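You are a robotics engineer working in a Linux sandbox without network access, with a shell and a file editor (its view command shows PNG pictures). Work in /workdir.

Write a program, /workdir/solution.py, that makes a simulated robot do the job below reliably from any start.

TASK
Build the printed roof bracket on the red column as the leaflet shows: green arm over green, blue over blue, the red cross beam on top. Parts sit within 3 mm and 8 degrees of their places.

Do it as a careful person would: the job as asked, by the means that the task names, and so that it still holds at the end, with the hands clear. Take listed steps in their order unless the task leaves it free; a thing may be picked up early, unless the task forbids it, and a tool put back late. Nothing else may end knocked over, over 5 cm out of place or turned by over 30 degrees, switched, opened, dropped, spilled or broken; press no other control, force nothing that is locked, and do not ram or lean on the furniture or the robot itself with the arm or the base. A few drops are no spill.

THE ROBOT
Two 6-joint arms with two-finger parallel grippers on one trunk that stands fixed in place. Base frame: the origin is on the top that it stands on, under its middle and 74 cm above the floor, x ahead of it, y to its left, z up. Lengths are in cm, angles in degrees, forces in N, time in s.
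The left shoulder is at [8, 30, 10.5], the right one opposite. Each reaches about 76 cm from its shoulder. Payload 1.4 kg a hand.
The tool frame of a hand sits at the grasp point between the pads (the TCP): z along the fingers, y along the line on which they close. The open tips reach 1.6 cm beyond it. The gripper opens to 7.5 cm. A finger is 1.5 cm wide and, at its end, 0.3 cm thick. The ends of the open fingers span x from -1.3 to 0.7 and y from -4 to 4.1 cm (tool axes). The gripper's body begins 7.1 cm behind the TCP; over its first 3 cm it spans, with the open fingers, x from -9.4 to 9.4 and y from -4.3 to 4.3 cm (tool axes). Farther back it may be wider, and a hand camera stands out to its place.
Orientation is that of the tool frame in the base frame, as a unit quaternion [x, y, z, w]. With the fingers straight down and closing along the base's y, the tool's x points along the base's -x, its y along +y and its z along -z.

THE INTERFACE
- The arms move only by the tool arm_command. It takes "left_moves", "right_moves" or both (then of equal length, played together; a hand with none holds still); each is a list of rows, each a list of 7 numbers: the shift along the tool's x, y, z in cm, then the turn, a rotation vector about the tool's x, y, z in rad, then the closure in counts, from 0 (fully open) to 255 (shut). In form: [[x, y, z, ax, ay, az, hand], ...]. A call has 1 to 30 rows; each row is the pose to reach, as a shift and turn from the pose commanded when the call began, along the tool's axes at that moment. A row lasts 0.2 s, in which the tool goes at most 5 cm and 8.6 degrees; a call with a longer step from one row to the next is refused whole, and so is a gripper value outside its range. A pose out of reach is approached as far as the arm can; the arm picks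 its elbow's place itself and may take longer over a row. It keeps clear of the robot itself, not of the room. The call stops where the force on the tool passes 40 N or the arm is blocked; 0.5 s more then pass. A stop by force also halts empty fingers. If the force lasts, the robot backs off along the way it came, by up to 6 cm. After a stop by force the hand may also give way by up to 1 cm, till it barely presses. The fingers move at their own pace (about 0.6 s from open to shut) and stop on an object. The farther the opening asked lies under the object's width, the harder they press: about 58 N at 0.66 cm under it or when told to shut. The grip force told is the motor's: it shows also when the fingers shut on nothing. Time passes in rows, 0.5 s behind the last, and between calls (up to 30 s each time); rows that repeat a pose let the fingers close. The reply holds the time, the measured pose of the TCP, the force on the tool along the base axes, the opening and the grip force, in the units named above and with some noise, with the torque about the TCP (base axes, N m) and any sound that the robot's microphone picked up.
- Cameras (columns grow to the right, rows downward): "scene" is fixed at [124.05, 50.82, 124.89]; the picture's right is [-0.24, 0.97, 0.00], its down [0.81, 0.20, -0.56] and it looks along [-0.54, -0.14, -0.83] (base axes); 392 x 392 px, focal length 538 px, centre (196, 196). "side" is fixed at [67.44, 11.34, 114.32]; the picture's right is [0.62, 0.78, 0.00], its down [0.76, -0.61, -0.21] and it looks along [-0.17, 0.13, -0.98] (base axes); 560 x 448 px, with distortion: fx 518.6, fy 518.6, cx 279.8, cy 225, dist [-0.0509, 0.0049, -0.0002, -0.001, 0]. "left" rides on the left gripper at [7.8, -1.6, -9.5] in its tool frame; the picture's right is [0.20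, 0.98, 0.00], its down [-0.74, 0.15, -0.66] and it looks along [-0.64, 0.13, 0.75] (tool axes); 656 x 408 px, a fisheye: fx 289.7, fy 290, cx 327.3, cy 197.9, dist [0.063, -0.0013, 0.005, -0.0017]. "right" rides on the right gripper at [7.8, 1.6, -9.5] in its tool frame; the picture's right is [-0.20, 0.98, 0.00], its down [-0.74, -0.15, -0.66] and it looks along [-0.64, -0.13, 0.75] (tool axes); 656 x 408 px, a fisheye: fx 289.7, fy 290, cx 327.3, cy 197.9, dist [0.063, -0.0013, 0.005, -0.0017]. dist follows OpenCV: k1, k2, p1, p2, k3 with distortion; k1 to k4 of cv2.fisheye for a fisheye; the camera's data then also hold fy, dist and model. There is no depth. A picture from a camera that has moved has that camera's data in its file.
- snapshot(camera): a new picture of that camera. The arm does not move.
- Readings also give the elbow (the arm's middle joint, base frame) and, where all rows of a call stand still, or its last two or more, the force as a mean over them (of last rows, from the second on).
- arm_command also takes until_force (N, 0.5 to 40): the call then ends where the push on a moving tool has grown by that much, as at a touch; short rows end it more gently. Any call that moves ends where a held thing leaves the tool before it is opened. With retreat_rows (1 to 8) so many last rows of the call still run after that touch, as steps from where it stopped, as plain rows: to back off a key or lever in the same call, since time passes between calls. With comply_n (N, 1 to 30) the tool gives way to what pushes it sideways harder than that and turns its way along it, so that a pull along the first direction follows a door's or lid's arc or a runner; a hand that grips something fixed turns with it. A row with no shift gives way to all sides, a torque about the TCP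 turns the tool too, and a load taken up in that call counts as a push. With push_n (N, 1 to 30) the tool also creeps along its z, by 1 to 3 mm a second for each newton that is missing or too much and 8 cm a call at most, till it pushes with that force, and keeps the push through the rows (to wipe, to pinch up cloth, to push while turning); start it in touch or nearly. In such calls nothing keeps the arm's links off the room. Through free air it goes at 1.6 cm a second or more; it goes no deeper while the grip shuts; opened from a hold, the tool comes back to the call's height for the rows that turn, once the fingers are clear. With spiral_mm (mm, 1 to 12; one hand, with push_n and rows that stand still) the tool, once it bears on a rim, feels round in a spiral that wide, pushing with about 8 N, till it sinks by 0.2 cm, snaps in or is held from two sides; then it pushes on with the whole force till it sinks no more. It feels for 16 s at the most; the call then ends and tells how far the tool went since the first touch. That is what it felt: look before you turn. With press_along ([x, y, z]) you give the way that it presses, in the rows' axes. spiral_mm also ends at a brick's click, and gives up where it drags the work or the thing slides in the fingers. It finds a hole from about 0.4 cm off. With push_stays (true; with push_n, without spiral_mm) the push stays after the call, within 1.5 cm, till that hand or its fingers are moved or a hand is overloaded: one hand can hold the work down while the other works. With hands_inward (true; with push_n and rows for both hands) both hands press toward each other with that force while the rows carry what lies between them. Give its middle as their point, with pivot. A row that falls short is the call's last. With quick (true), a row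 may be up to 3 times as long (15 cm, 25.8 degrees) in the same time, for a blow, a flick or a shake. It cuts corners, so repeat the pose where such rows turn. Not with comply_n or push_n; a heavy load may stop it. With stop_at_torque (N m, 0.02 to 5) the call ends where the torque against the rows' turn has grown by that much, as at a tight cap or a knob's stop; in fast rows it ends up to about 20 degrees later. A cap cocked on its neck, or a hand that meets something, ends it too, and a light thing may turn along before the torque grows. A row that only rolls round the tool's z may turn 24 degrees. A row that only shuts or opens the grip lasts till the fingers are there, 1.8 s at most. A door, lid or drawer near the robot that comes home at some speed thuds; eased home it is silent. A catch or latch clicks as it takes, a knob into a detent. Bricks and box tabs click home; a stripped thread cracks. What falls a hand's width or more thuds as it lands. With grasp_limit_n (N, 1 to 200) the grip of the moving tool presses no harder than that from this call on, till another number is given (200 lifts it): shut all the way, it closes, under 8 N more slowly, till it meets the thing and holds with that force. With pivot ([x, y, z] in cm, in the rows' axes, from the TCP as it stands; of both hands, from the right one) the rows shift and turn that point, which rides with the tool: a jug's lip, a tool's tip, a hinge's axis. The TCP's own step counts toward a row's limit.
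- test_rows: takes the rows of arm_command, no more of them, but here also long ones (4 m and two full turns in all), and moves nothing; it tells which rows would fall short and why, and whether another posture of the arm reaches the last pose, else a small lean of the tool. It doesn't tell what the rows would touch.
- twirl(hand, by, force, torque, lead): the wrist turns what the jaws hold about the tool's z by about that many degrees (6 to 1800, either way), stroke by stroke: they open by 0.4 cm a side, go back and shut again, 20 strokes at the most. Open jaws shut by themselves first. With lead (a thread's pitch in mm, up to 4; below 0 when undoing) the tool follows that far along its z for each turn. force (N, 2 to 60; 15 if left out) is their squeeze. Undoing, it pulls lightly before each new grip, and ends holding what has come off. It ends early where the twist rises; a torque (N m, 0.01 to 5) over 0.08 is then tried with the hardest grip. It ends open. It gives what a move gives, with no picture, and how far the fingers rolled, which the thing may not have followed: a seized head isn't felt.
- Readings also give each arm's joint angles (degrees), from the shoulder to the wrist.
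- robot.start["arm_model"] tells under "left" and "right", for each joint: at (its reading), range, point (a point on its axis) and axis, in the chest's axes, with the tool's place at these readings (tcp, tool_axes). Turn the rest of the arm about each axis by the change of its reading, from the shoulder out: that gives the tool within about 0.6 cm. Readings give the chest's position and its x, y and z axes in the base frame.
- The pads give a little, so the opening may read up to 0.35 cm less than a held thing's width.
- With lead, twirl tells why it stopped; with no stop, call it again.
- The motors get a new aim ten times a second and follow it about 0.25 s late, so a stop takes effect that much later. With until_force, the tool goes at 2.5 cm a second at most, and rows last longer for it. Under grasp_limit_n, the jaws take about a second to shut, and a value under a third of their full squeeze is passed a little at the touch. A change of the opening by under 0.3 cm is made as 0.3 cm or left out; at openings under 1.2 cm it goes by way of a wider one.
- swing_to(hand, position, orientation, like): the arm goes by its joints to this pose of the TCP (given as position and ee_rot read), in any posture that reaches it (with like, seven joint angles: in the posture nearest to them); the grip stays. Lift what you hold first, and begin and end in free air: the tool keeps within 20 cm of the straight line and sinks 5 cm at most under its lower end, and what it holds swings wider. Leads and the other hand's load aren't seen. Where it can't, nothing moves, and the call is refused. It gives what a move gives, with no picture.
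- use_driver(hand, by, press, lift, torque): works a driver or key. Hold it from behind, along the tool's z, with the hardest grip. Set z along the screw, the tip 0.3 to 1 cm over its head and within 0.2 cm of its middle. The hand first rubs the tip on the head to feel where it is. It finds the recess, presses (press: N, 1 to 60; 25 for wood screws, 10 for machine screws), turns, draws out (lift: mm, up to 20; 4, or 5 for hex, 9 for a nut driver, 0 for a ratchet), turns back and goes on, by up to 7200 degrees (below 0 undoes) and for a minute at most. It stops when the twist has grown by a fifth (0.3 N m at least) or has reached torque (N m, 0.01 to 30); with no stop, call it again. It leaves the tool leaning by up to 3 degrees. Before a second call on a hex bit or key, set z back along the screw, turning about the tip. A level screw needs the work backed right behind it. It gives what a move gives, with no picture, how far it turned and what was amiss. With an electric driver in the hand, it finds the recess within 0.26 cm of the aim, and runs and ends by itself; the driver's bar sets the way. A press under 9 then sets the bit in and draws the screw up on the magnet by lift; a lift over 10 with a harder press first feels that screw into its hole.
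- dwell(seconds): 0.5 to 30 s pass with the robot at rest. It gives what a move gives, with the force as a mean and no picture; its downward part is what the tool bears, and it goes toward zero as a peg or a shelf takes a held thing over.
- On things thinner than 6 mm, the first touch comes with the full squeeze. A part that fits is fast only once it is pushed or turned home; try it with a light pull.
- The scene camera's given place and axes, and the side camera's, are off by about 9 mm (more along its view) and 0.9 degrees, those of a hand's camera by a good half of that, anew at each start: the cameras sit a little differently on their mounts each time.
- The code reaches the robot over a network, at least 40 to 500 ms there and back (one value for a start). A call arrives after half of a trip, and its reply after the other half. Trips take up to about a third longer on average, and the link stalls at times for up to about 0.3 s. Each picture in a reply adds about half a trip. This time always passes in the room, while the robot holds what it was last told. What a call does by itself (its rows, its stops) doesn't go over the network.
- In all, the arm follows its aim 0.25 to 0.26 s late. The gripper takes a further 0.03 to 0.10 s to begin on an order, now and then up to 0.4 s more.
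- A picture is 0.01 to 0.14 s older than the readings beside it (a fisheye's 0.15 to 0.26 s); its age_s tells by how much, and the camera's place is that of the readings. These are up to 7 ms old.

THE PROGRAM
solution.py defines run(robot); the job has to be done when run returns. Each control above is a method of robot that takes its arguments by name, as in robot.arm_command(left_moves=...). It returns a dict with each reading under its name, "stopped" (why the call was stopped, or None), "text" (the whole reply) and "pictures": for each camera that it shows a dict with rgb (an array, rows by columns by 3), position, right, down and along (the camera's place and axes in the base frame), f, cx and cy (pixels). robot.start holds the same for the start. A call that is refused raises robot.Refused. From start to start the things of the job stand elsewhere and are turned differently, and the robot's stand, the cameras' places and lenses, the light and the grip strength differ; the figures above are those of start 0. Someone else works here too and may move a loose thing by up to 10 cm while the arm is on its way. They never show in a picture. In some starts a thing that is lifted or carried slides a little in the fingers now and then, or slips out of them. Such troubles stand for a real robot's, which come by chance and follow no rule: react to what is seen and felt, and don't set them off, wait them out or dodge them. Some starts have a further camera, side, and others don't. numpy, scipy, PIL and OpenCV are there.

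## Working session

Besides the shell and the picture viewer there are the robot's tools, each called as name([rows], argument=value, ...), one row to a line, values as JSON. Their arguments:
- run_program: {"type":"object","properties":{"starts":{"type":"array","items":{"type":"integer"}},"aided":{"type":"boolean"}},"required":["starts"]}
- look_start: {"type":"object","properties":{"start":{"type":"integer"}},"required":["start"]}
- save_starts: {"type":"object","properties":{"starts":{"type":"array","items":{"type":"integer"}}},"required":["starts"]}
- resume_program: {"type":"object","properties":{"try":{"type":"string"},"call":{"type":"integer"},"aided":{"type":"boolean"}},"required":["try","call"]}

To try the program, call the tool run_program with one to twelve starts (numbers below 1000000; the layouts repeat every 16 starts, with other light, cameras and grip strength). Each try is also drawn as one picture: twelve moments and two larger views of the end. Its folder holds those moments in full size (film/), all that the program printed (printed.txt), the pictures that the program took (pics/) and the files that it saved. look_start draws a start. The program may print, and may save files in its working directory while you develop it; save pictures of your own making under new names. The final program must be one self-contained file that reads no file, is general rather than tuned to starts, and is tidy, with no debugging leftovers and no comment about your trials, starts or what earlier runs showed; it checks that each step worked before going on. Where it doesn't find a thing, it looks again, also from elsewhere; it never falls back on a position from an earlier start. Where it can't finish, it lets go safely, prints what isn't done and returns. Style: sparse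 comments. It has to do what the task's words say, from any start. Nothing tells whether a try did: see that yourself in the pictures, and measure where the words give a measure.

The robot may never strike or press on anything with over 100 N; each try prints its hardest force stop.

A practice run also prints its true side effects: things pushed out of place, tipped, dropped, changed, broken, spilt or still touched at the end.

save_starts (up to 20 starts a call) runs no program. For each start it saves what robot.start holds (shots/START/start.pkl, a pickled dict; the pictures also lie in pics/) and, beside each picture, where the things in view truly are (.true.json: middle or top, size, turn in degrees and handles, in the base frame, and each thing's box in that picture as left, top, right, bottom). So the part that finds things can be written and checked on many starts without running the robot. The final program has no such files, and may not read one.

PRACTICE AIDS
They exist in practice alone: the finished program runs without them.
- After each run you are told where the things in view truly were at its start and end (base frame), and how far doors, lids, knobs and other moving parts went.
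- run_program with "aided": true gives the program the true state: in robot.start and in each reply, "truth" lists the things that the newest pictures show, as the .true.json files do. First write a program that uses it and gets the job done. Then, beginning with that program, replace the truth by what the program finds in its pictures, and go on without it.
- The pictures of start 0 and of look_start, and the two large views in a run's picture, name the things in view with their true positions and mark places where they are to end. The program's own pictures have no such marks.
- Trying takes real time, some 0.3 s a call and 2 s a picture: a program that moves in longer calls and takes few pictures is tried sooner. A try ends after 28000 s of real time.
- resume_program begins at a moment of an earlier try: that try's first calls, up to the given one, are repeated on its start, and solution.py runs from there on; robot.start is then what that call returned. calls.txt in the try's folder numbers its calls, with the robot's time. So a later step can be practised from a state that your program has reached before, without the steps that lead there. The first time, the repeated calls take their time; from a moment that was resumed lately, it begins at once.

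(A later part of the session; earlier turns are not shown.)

View /workdir/w/a.png

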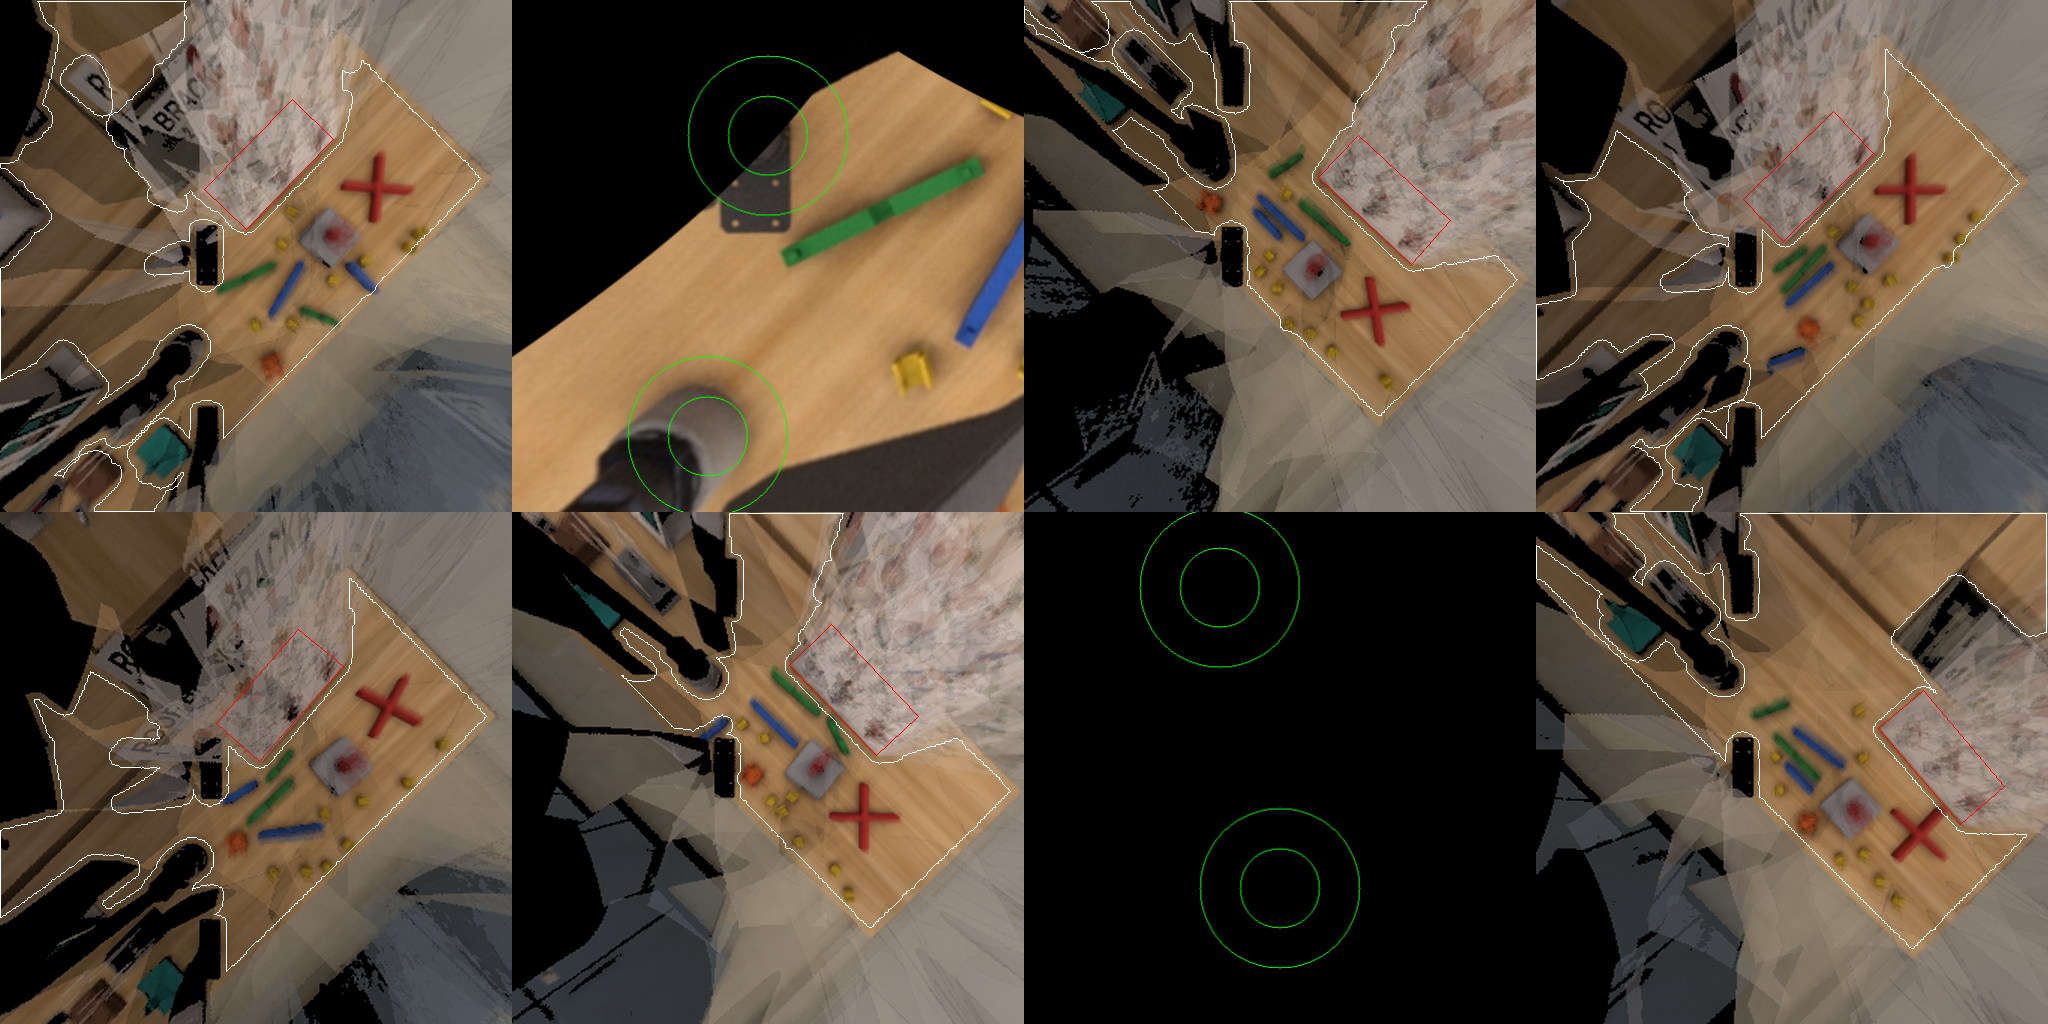

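```bash
cd /workdir && wc -l s/*.py && cat s/a_geometry.py
```

```text
  280 s/a_geometry.py
  234 s/b_vision.py
  370 s/c_scene.py
  884 total
"""Builds the printed roof bracket on the column with one arm and its hand camera.

Lengths are in cm, angles in radians, poses are 4 x 4 matrices. The table top is z = 0.
"""
import heapq
import itertools
from collections import namedtuple

import cv2
import numpy as np
from scipy.spatial import ConvexHull
from scipy.spatial.transform import Rotation

DEG = np.pi / 180
X, Y, Z = 0, 1, 2
norm = np.linalg.norm


class Trouble(Exception):
    pass


# ---------------------------------------------------------------- poses

def shift(x=0., y=0., z=0.):
    T = np.tile(np.eye(4), np.broadcast(x, y, z).shape + (1, 1))
    T[..., 0, 3], T[..., 1, 3], T[..., 2, 3] = x, y, z
    return T


def turn(axis, angle):
    T = np.tile(np.eye(4), np.shape(angle) + (1, 1))
    i, j = (axis + 1) % 3, (axis + 2) % 3
    T[..., i, i] = T[..., j, j] = np.cos(angle)
    T[..., j, i] = np.sin(angle)
    T[..., i, j] = -T[..., j, i]
    return T


def pose(rotation, position):
    T = shift(*position)
    T[:3, :3] = rotation
    return T


def inv(T):
    return np.linalg.inv(T)


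def exp(twist):
    return pose(Rotation.from_rotvec(twist[3:]).as_matrix(), twist[:3])


def log(T):
    return np.concatenate([T[..., :3, 3], Rotation.from_matrix(T[..., :3, :3]).as_rotvec()], -1)


def adjoint(T):
    R = T[:3, :3]
    return np.block([[R, np.cross(T[:3, 3], R.T).T], [np.zeros((3, 3)), R]])


def apply(T, points):
    return points @ np.swapaxes(T[..., :3, :3], -1, -2) + T[..., None, :3, 3]


def unit(v):
    return v / (norm(v, axis=-1, keepdims=True) + 1e-12)


def heading(T):
    return np.arctan2(T[1, 0], T[0, 0])


def distance(A, B):
    return norm(A[..., :3, 3] - B[..., :3, 3], axis=-1)


# ---------------------------------------------------------------- the arm

FOOT = {'left': np.array([6., 30., 10.5]), 'right': np.array([6., -30., 10.5])}
UPPER, FORE, FORE_RISE, WRIST = 26.403, 24.497, 6.002, 7.401
STRAIGHT = np.arctan2(FORE_RISE, FORE)
DOWN = turn(Y, np.pi)
FLANGE = shift(-4.4, 0, -16.63) @ DOWN
LOWEST = np.array([-148, -88, 2, -88, -88, -118]) * DEG
HIGHEST = np.array([148, 118, 175, 88, 88, 118]) * DEG


def links(hand, q):
    upper = shift(*FOOT[hand]) @ turn(Z, q[..., 0]) @ shift(2) @ turn(Y, q[..., 1])
    fore = upper @ shift(z=UPPER) @ turn(Y, q[..., 2] - np.pi / 2)
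    wrist = fore @ shift(FORE, 0, FORE_RISE) @ turn(Y, q[..., 3] - np.pi / 2)
    tool = wrist @ shift(z=-WRIST) @ turn(X, q[..., 4]) @ turn(Z, q[..., 5]) @ FLANGE
    return upper, fore, wrist, tool


def joints_for(hand, T):
    """Joint angles for tool poses, and how far (cm) each lies beyond the stretched arm."""
    T = T @ inv(FLANGE)
    w = T[..., :3, 3] - FOOT[hand]
    swivel = np.arctan2(w[..., 1], w[..., 0])
    M = turn(Z, -swivel) @ T
    pitch = np.arctan2(M[..., 0, 2], M[..., 2, 2])
    r = np.hypot(w[..., 0], w[..., 1]) - 2 + WRIST * np.sin(pitch)
    z = w[..., 2] + WRIST * np.cos(pitch)
    fore = np.hypot(FORE, FORE_RISE)
    bend = np.arccos(np.clip((r * r + z * z - UPPER ** 2 - fore ** 2) / (2 * UPPER * fore), -1, 1))
    shoulder = np.arctan2(r, z) - np.arctan2(fore * np.sin(bend), UPPER + fore * np.cos(bend))
    elbow = bend + STRAIGHT
    q = [swivel, shoulder, elbow, pitch + np.pi - shoulder - elbow,
         -np.arcsin(np.clip(M[..., 1, 2], -1, 1)), np.arctan2(M[..., 1, 0], M[..., 1, 1])]
    return np.stack(q, -1), np.hypot(r, z) - UPPER - fore


def gravity_load(hand, q):
    """The weight's torque on joints 2 to 6, each in parts of its usual size."""
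    upper, fore, wrist, tool = links(hand, q)
    grip = tool @ shift(-4.4, 0, -9)
    roll = wrist @ shift(z=-WRIST)
    masses = [(1.4, upper @ shift(z=UPPER / 2)), (1., fore @ shift(FORE / 2, 0, 3)), (.47, wrist), (.4, roll),
              (.5, grip), (.1, tool @ shift(6, 0, -9))]
    axes = [(upper, Y, 0, 50), (fore, Y, 1, 50), (wrist, Y, 3, 10), (roll, X, 4, 5), (grip, Z, 5, 2)]
    return np.stack([sum(m * np.cross(A[..., :3, k], T[..., :3, 3] - A[..., :3, 3])[..., 2] for m, T in masses[first:])
                     / usual for A, k, first, usual in axes], -1)


def read_pose(reply, hand):
    return pose(Rotation.from_quat(reply[hand + '_ee_rot']).as_matrix(), reply[hand + '_position'])


def read_joints(reply, hand):
    """The joint readings, made finer with the reading of the tool's place."""
    a, side = np.array(reply[hand + '_joint angles'], float), 1 if hand == 'right' else -1
    q = np.array([side * a[0], a[1], a[3], a[4], -side * (a[5] - 90), -side * a[6]]) * DEG
    p = links(hand, q + np.vstack([np.zeros(6), 1e-5 * np.eye(6)]))[3][:, :3, 3]
    J = (p[1:] - p[0]).T / 1e-5
    return q + J.T @ np.linalg.solve(J @ J.T + 200 * np.eye(3), np.array(reply[hand + '_position']) - p[0])


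# ---------------------------------------------------------------- shapes

OTHER, RED, ORANGE, YELLOW, GREEN, BLUE, GREY, DARK, WOOD = range(9)


class Shape:
    """A union of convex pieces, with samples along its edges."""

    def __init__(self, colour, pieces, step=.12):
        self.colour, self.pieces, self.step = colour, pieces, step
        planes, samples = [], []
        for v in pieces:
            hull = ConvexHull(v)
            eq = hull.equations
            planes.append(eq[np.unique(eq.round(4) + 0., axis=0, return_index=True)[1]])
            for f, k in np.ndindex(*hull.neighbors.shape):
                g = hull.neighbors[f, k]
                if g > f and eq[f, :3] @ eq[g, :3] < .9999:
                    a, b = v[np.delete(hull.simplices[f], k)]
                    n = max(1, int(norm(b - a) / step))
                    along = a + (np.arange(n)[:, None] + .5) / n * (b - a)
                    samples.append(np.c_[along, np.tile(np.r_[unit(b - a), eq[f, :3], eq[g, :3]], (n, 1))])
        self.planes = np.vstack(planes)
        self.first = np.cumsum([0] + [len(p) for p in planes])[:-1]
        self.corners = np.vstack(pieces)
        s = np.vstack(samples)
        across = .02 * unit(s[:, 6:9] - s[:, 9:])
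        s = s[(self.distance(s[:, :3] + across) > 1e-4) & (self.distance(s[:, :3] - across) > 1e-4)]
        self.points, self.tangents, self.faces1, self.faces2 = np.split(s, 4, axis=1)
        self.low, self.high = self.corners.min(0), self.corners.max(0)
        self.centre = (self.low + self.high) / 2
        self.radius = norm(self.corners - self.centre, axis=1).max()

    def distance(self, points):
        return np.maximum.reduceat(points @ self.planes[:, :3].T + self.planes[:, 3], self.first, axis=1).min(1)

    def cast(self, origin, rays):
        depth = np.full(len(rays), np.inf)
        w = self.centre - origin
        near = np.flatnonzero(w @ w - (rays @ w) ** 2 < self.radius ** 2)
        if len(near):
            slope = rays[near] @ self.planes[:, :3].T
            slope[np.abs(slope) < 1e-9] = 1e-9
            t = -(self.planes[:, :3] @ origin + self.planes[:, 3]) / slope
            enter = np.maximum.reduceat(np.where(slope < 0, t, -np.inf), self.first, axis=1)
            leave = np.minimum.reduceat(np.where(slope > 0, t, np.inf), self.first, axis=1)
            depth[near] = np.where((enter < leave) & (enter > 0), enter, np.inf).min(1)
        return depth


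def box(xs, ys, zs):
    return np.array(list(itertools.product(xs, ys, zs)), float)


def tiers(*levels, x=0.):
    return np.vstack([box((x - half, x + half), (-half, half), [z]) for half, z in levels])


def discs(*levels, sides=32):
    angles = np.arange(sides) * 2 * np.pi / sides
    return np.vstack([np.c_[r * np.cos(angles), r * np.sin(angles), np.full(sides, z)] for r, z in levels])


def bar(profile, half):
    return np.array([[x, y, z] for x, z in profile for y in (-half, half)], float)


def around(piece, quarters):
    return [apply(turn(Z, k * np.pi / 2), piece) for k in quarters]


def arm_shape(colour, half):
    end = [(half - 1.85, 0), (half - .48, .52), (half, 1.29), (half, 2.41)]
    if colour == GREEN:
        notch, middle = [(.95, 0), (.95, 2.26), (1.1, 2.41)], (0, 1.2)
    else:
        notch, middle = [(1.1, 0), (.95, .15), (.95, 2.41)], (1.2, 2.41)
    peg = tiers((.4, 2.41), (.4, 3.), (.3, 3.1), x=half - 1.4)
    return Shape(colour, around(bar(notch + end, .9), (0, 2)) + around(peg, (0, 2))
                 + [box((-.95, .95), (-.9, .9), middle)])


CAP_EAR = np.vstack([box((.94, 2.8), (.94, 2.8), (1.8, 2.8)), box((1.14, 2.8), (1.14, 2.8), [3.])])
BLOCK_WALL = bar([(.94, 1.21), (1.5, 1.21), (1.5, 2.1), (1.1, 2.1), (.94, 1.94)], 1.5)
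SHAPES = {
    'base': [Shape(GREY, [tiers((7, 0), (7, 2.), (6.8, 2.2)), discs((2.9, 2.2), (2.4, 2.7), sides=16)]),
             Shape(RED, [discs((2.19, 2.7), (2.19, 7.2)), tiers((.8, 7.2), (.8, 8.13), (.68, 8.25))])],
    'cap': [Shape(ORANGE, [tiers((2.1, 0), (2.8, 1.22), (2.8, 1.8))] + around(CAP_EAR, range(4)))],
    'block': [Shape(YELLOW, [tiers((1.03, 0), (1.5, .83), (1.5, 1.21))] + around(BLOCK_WALL, (1, 3)))],
    'short green arm': [arm_shape(GREEN, 6.2)],
    'short blue arm': [arm_shape(BLUE, 6.2)],
    'long green arm': [arm_shape(GREEN, 10.2)],
    'long blue arm': [arm_shape(BLUE, 10.2)],
    'cross beam': [Shape(RED, around(box((-10.8, 10.8), (-.87, .87), (0, 2)), (0, 1)))],
}
COUNT = {kind: 8 if kind == 'block' else 1 for kind in SHAPES}
FOLDS = {kind: 4 if kind in ('base', 'cap', 'cross beam') else 2 for kind in SHAPES}

# The leaflet's steps: what goes where on the base, how deep it sinks in, and on which earlier places it rests.
Place = namedtuple('Place', 'kind pose depth supports')
QUARTER = [turn(Z, k * np.pi / 2) for k in range(4)]
PLACES = ([Place('cap', shift(z=7.2), 1.05, ()),
           Place('short green arm', shift(z=9.), 1.2, (0,)),
           Place('short blue arm', QUARTER[1] @ shift(z=9.), 2.4, (0, 1))]
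          + [Place('block', QUARTER[k] @ shift(4.8, 0, 11.4), .7, (1 + k % 2,)) for k in range(4)]
          + [Place('long green arm', shift(z=12.6), .9, (3, 4, 5, 6)),
             Place('long blue arm', QUARTER[1] @ shift(z=12.6), 2.4, (4, 6, 7))]
          + [Place('block', QUARTER[k] @ shift(8.8, 0, 15.), .7, (7 + k % 2,)) for k in range(4)]
          + [Place('cross beam', shift(z=16.2), .9, (9, 10, 11, 12))])

# The leaflet leans back from its lower edge, which runs along its x.
LEAFLET_LEAN = turn(X, -27 * DEG)
LEAFLET = Shape(GREY, [np.vstack([apply(LEAFLET_LEAN, box((-21, 21), (0, .3), (0, 29.7))),
                                  box((-21, 21), [19.3], [0])])], step=2)

# A finger by its sections in the tool frame: z, front x, back x, inner y, outer y in front, outer y behind.
FINGER_SECTIONS = np.array([[1.6, .54, -.5, -.08, .19, .19], [1.45, .52, -.76, -.07, .28, .28],
                            [0, .43, -2.31, .01, .55, .5], [-2, .52, -4.05, .12, 1.08, .9],
                            [-4.3, .5, -6.13, .25, 2.1, 1.6]])


def finger_shape(side):
    rings = [np.array([[front, side * inner, z], [back, side * inner, z], [front, side * a, z], [back, side * b, z]])
             for z, front, back, inner, a, b in FINGER_SECTIONS]
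    return Shape(DARK, [np.vstack(pair) for pair in zip(rings, rings[1:])])


FINGERS = {side: finger_shape(side) for side in (-1, 1)}
PALM = Shape(OTHER, [box((-9.8, 1.2), (-6.8, 6.8), (-8, -3.7))], step=2)


def rests(kind):
    """The ways in which a part can lie on a flat top, upright first."""
    tilts = [np.eye(4), turn(X, np.pi), turn(X, np.pi / 2), turn(Y, np.pi / 2)]
    count = {'base': 1, 'cross beam': 1, 'cap': 3, 'block': 4}.get(kind, 3)
    shape = SHAPES[kind][0]
    poses = [T @ shift(*-shape.centre) for T in tilts[:count]]
    return [shift(z=-apply(T, shape.corners)[:, 2].min()) @ T for T in poses]
```

```bash
cd /workdir && cat s/b_vision.py
```

```text
# ---------------------------------------------------------------- pictures

WOOD_COLOUR = np.array([185, 140, 92], np.float32)
TINTS = np.array([[0, 0, 0], [.68, .17, .15], [.62, .26, .12], [.5, .41, .09], [.2, .56, .24], [.16, .28, .56],
                  [.36, .33, .31], [.36, .33, .31]], np.float32)
TINT_RANGE = np.array([0, .27, .2, .12, .27, .27, .09, 1])
CELL = .25
Body = namedtuple('Body', 'shape T part')
Edges = namedtuple('Edges', 'body rays normals depths')


def hsv(image):
    return cv2.split(cv2.cvtColor(image.astype(np.float32) / 255, cv2.COLOR_RGB2HSV))


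def white_balance(picture):
    h, s, v = hsv(picture['rgb'])
    wood = (h > 20) & (h < 45) & (s > .33) & (s < .72) & (v > .3)
    return (WOOD_COLOUR / np.median(picture['rgb'][wood], 0) if wood.mean() > .02 else np.ones(3)).astype(np.float32)


def camera_pose(picture):
    axes = np.array([picture['right'], picture['down'], picture['along']]).T
    return pose(Rotation.from_matrix(axes).as_matrix(), picture['position'])


class View:
    """One picture. Points and rays are given in the camera's frame."""

    def __init__(self, picture, gain):
        self.lens, self.f = picture, picture['f']
        self.image = picture['rgb'].astype(np.float32) * gain
        h, s, v = hsv(cv2.GaussianBlur(self.image, (0, 0), .7))
        self.labels = np.zeros(h.shape, np.uint8)
        self.labels[s < .3] = GREY
        self.labels[(h > 24) & (h < 36) & (s >= .33)] = WOOD
        self.labels[(v < .4) & (s < .45)] = DARK
        for colour, low, high, vivid in ((RED, -14, 11, .5), (ORANGE, 11, 23, .64), (YELLOW, 34.5, 55, .62),
                                         (YELLOW, 39, 55, .45), (GREEN, 65, 150, .3), (BLUE, 214, 260, .28)):
            self.labels[((h - low) % 360 < high - low) & (s > vivid) & (v > .08)] = colour
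        self.white = (s < .22) & (v > .55)
        black = cv2.morphologyEx((picture['rgb'].max(2) < 9).astype(np.uint8), cv2.MORPH_OPEN, np.ones((5, 5)))
        self.valid = cv2.erode(1 - black, np.ones((7, 7)), borderValue=0)

    def project(self, P):
        lens, k = self.lens, self.lens.get('dist')
        if lens.get('model') == 'fisheye':
            r = np.hypot(P[..., 0], P[..., 1]) + 1e-9
            angle = np.minimum(np.arctan2(r, P[..., 2]), 1.5)
            scale = angle * np.polyval([k[3], k[2], k[1], k[0], 1], angle ** 2) / r
        else:
            scale = 1 / np.maximum(P[..., 2], 1e-3)
            if k is not None:
                scale = scale * (1 + k[0] * np.minimum((P[..., 0] ** 2 + P[..., 1] ** 2) * scale ** 2, 2))
        return np.stack([self.f * scale * P[..., 0] + lens['cx'],
                         lens.get('fy', self.f) * scale * P[..., 1] + lens['cy']], -1).astype(np.float32)

    def sample(self, layer, P, smooth=False):
        uv = self.project(P if P.ndim == 3 else P[:, None])
        values = cv2.remap(layer, uv, None, cv2.INTER_LINEAR if smooth else cv2.INTER_NEAREST)
        return values if P.ndim == 3 else values[:, 0]

    def across(self, layer, edges, pixels, smooth=False):
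        steps = np.atleast_2d(pixels)[..., None] / self.f
        return self.sample(layer, edges.rays[:, None] + steps * edges.normals[:, None], smooth)

    def contour(self, body):
        shape, T = body.shape, body.T
        sight = shape.points - inv(T)[:3, 3]
        rim = np.flatnonzero((sight * shape.faces1).sum(1) * (sight * shape.faces2).sum(1) < 0)
        P = apply(T, shape.points[rim])
        rays, depths = unit(P), norm(P, axis=1)
        normals = np.cross(shape.tangents[rim] @ T[:3, :3].T, rays)
        length = norm(normals, axis=1) * shape.step * self.f / depths
        outward = (shape.faces1[rim] + shape.faces2[rim]) @ T[:3, :3].T
        normals = unit(normals) * np.sign((normals * outward).sum(1))[:, None]
        keep = np.diff(np.floor(np.cumsum(np.minimum(1, length / 3))), prepend=0) > 0
        keep &= self.sample(self.valid, P) > 0
        return rays[keep], normals[keep], depths[keep]

    def outline(self, bodies, which):
        """Where the given bodies should show a clear border against something of another colour."""
        found = [(np.full(len(c[0]), i),) + c for i in which for c in [self.contour(bodies[i])]]
        edges = Edges(*map(np.concatenate, zip(*found)))
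        rays = edges.rays[:, None] + np.array([-3, -.5, .5, 3])[:, None] / self.f * edges.normals[:, None]
        depth, hit = (a.reshape(-1, 4) for a in trace(bodies, unit(rays).reshape(-1, 3)))
        colours = np.array([b.shape.colour for b in bodies] + [WOOD])
        seen, own = colours[hit], colours[edges.body]
        clear = ((hit[:, 1] == edges.body) & (seen[:, 0] == own) & (seen[:, 2] != own) & (seen[:, 3] == seen[:, 2])
                 & (depth[:, 2] > edges.depths - .05) & (depth[:, 3] > edges.depths - .3))
        return Edges(*(a[clear] for a in edges)), own[clear]

    def rough_border(self, edges, colours, reach):
        """Pixels from each edge sample to the nearest end of its colour."""
        steps = np.arange(-reach.max() - 4, reach.max() + 4.1)
        inside = self.across(self.labels, edges, steps) == colours[:, None]
        total = np.cumsum(np.c_[np.zeros(len(inside)), inside], 1)
        at = np.arange(4, len(steps) - 4)
        drop = (2 * total[:, at] - total[:, at - 3] - total[:, at + 3]) / 3
        offset = steps[at] - .5
        best = (drop - .25 * np.abs(offset) / reach[:, None] - 9 * (np.abs(offset) > reach[:, None])).argmax(1)
        return offset[best], drop[np.arange(len(best)), best] > .6

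    def fine_border(self, edges, colours, reach):
        """The same to a fraction of a pixel, in linear light and without regard to shading."""
        steps = np.arange(-reach - 3, reach + 3.1, .5)
        rgb = self.across(self.image, edges, steps, True)
        finger, each = colours == DARK, np.arange(len(colours))
        strange = norm((rgb + 2) / (rgb.sum(2, keepdims=True) + 6) - TINTS[colours][:, None], axis=2)
        strange[finger] = .1 * np.log(rgb[finger].max(2) + 5)
        at = np.arange(6, len(steps) - 6)
        rise = (strange[:, at + 2] + strange[:, at + 3] - strange[:, at - 2] - strange[:, at - 3]) / 2
        best = (rise * (1 - .3 * (steps[at] / (reach + .5)) ** 2)).argmax(1)
        found = (rise[each, best] > .035) & (strange[each, at[best] - 5] < TINT_RANGE[colours])
        offset = first = steps[at[best]]
        for _ in range(3):
            light = 255 * (self.across(self.image, edges, offset[:, None] + np.arange(-2.5, 2.6, .5), True) / 255) ** 2.2
            inner = light[:, :2].mean(1)
            change = light[:, -2:].mean(1) - inner
            shade = unit(inner + 1e-3) * ~finger[:, None]
            axis = unit(change - .9 * shade * (change * shade).sum(1, keepdims=True))
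            contrast = (change * axis).sum(1) + 1e-6
            share = ((light[:, 2:-2] - inner[:, None]) * axis[:, None]).sum(2) / contrast[:, None]
            offset = offset + np.clip((.5 - share).sum(1) / 2, -1, 1)
        return offset, found & (contrast > 4) & (np.abs(offset - first) < 1.5)


def trace(bodies, rays):
    depth, hit = np.full(len(rays), np.inf), np.full(len(rays), -1)
    for i, body in enumerate(bodies):
        d = body.shape.cast(inv(body.T)[:3, 3], rays @ body.T[:3, :3])
        nearer = d < depth
        depth[nearer], hit[nearer] = d[nearer], i
    return depth, hit


def grid(centre, half, z, cell=CELL):
    steps = np.arange(-half, half + 1) * cell
    return np.stack(np.broadcast_arrays(centre[0] + steps, centre[1] + steps[:, None], z), -1)


def grow(mask, cells):
    return cv2.dilate(mask.astype(np.uint8), cv2.getStructuringElement(cv2.MORPH_ELLIPSE, (2 * cells + 1,) * 2)) > 0


class TopView:
    """A picture laid out on a level plane, in which parts are found by their outlines."""

    def __init__(self, view, camera, bodies, centre, reach, floor=0.):
        self.eye, self.floor = camera[:3, 3], floor
        self.points = grid(centre, int(reach / CELL), floor + 1)
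        self.local = apply(inv(camera), self.points)
        self.labels = view.sample(view.labels, self.local)
        steep = self.eye[2] - floor - 1 > .27 * norm(self.local, axis=2)
        self.valid = (view.sample(view.valid, self.local) > 0) & steep
        self.dull = grow(~grow(~np.isin(self.labels, (GREY, DARK)), 4), 5)
        self.bodies, self.camera = list(bodies), camera

    def covered(self, where):
        """What of the given cells lies behind things that are known already."""
        mask = np.zeros(self.valid.shape, bool)
        mask[where] = trace(self.bodies, unit(self.local[where]))[1] >= 0
        return mask

    def shadow(self, shape, T, centre, half):
        mask = np.zeros((2 * half + 1,) * 2, np.uint8)
        for piece in shape.pieces:
            sight = apply(T, piece) - self.eye
            flat = self.eye[:2] + sight[:, :2] * (self.floor + 1 - self.eye[2]) / np.minimum(sight[:, 2:], -1)
            corners = np.round(((flat - centre[:2]) / CELL + half) * 16).astype(np.int32)
            cv2.fillConvexPoly(mask, cv2.convexHull(corners), 1, shift=4)
        return mask

    def match(self, kind, tumbled, blob):
        """The pose of a part of this kind that best covers the blob, its score, and whether it shows whole."""
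        shapes, cells = SHAPES[kind], np.argwhere(blob)
        row, col = cells.mean(0).round().astype(int)
        centre = self.points[row, col]
        slant = norm(centre[:2] - self.eye[:2]) / (self.eye[2] - centre[2])
        half = int((shapes[0].radius * 1.15 + (9 if kind == 'base' else 2.5) * slant + 1) / CELL)
        play = int(min(np.ptp(cells, axis=0).max() / 2 + 6, 40))
        size = half + play
        near = np.zeros_like(blob)
        near[max(0, row - size):row + size + 1, max(0, col - size):col + size + 1] = True

        def cut(layer):
            return np.pad(layer, size)[row:row + 2 * size + 1, col:col + 2 * size + 1]

        labels, known = cut(self.labels), cut(self.covered(near & self.valid))
        unknown = known | ~cut(self.valid) | (cut(self.dull) & (kind != 'base') & (self.floor == 0))
        worth = [np.where(unknown, .05 - .3 * known, np.where(labels == s.colour, 1, -.8)).astype(np.float32)
                 * (.2 if s.colour == GREY else 1) for s in shapes]
        best = -np.inf, None, None
        for i, rest in enumerate(rests(kind)[:None if tumbled else 1]):
            step = 10 if shapes[0].radius < 5 else 4
            for yaw in np.arange(0, 360 / (FOLDS[kind] if i < 2 else 1), step) * DEG:
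                T = shift(centre[0], centre[1], self.floor) @ turn(Z, yaw) @ rest
                masks = [self.shadow(s, T, centre, half) for s in shapes]
                masks[0] = masks[0] > sum(masks[1:])
                score = sum(cv2.matchTemplate(w, m.astype(np.float32), cv2.TM_CCORR) for w, m in zip(worth, masks))
                r, c = np.unravel_index(score.argmax(), score.shape)
                if score[r, c] > best[0]:
                    best = score[r, c], shift((c - play) * CELL, (r - play) * CELL) @ T
        score, T = best
        masks = [self.shadow(s, T, centre, size) > 0 for s in shapes]
        whole, masks[0] = np.any(masks, 0), masks[0] > sum(masks[1:])
        ring = grow(whole, 4) & ~grow(whole, 2) & ~known & cut(self.valid)
        filled = min((labels[m & ~unknown] == s.colour).sum() / (m & ~unknown).sum().clip(1) for s, m in zip(shapes, masks))
        on_table = np.isin(labels[ring], (WOOD, RED, ORANGE, YELLOW, GREEN, BLUE)).sum() >= .5 * ring.sum()
        return score, T, filled > .6 and unknown[whole].mean() < .15 and (on_table or self.floor > 0)

    def find(self, region, tumbled=()):
        """Parts that the known things don't account for."""
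        found = []
        for colour in (RED, ORANGE, GREEN, BLUE, YELLOW):
            kinds = [k for k, shapes in SHAPES.items() if shapes[-1].colour == colour]
            left = (self.labels == colour) & self.valid
            left &= ~grow(self.covered(left), 3)
            for _ in range(12):
                count, index, stats, _ = cv2.connectedComponentsWithStats(left.astype(np.uint8))
                if count < 2 or stats[1:, 4].max() * CELL ** 2 < (4 if colour == YELLOW else 11):
                    break
                blob = index == 1 + stats[1:, 4].argmax()
                if region(self.points[blob].mean(0)):
                    (_, T, whole), kind = max(((self.match(k, k in tumbled, blob), k) for k in kinds),
                                              key=lambda m: m[0][0])
                    if whole:
                        found.append((kind, T))
                        self.bodies += [Body(s, inv(self.camera) @ T, None) for s in SHAPES[kind]]
                        blob = grow(self.covered(blob), 3) if self.covered(blob).any() else blob
                left &= ~blob
        return found
```

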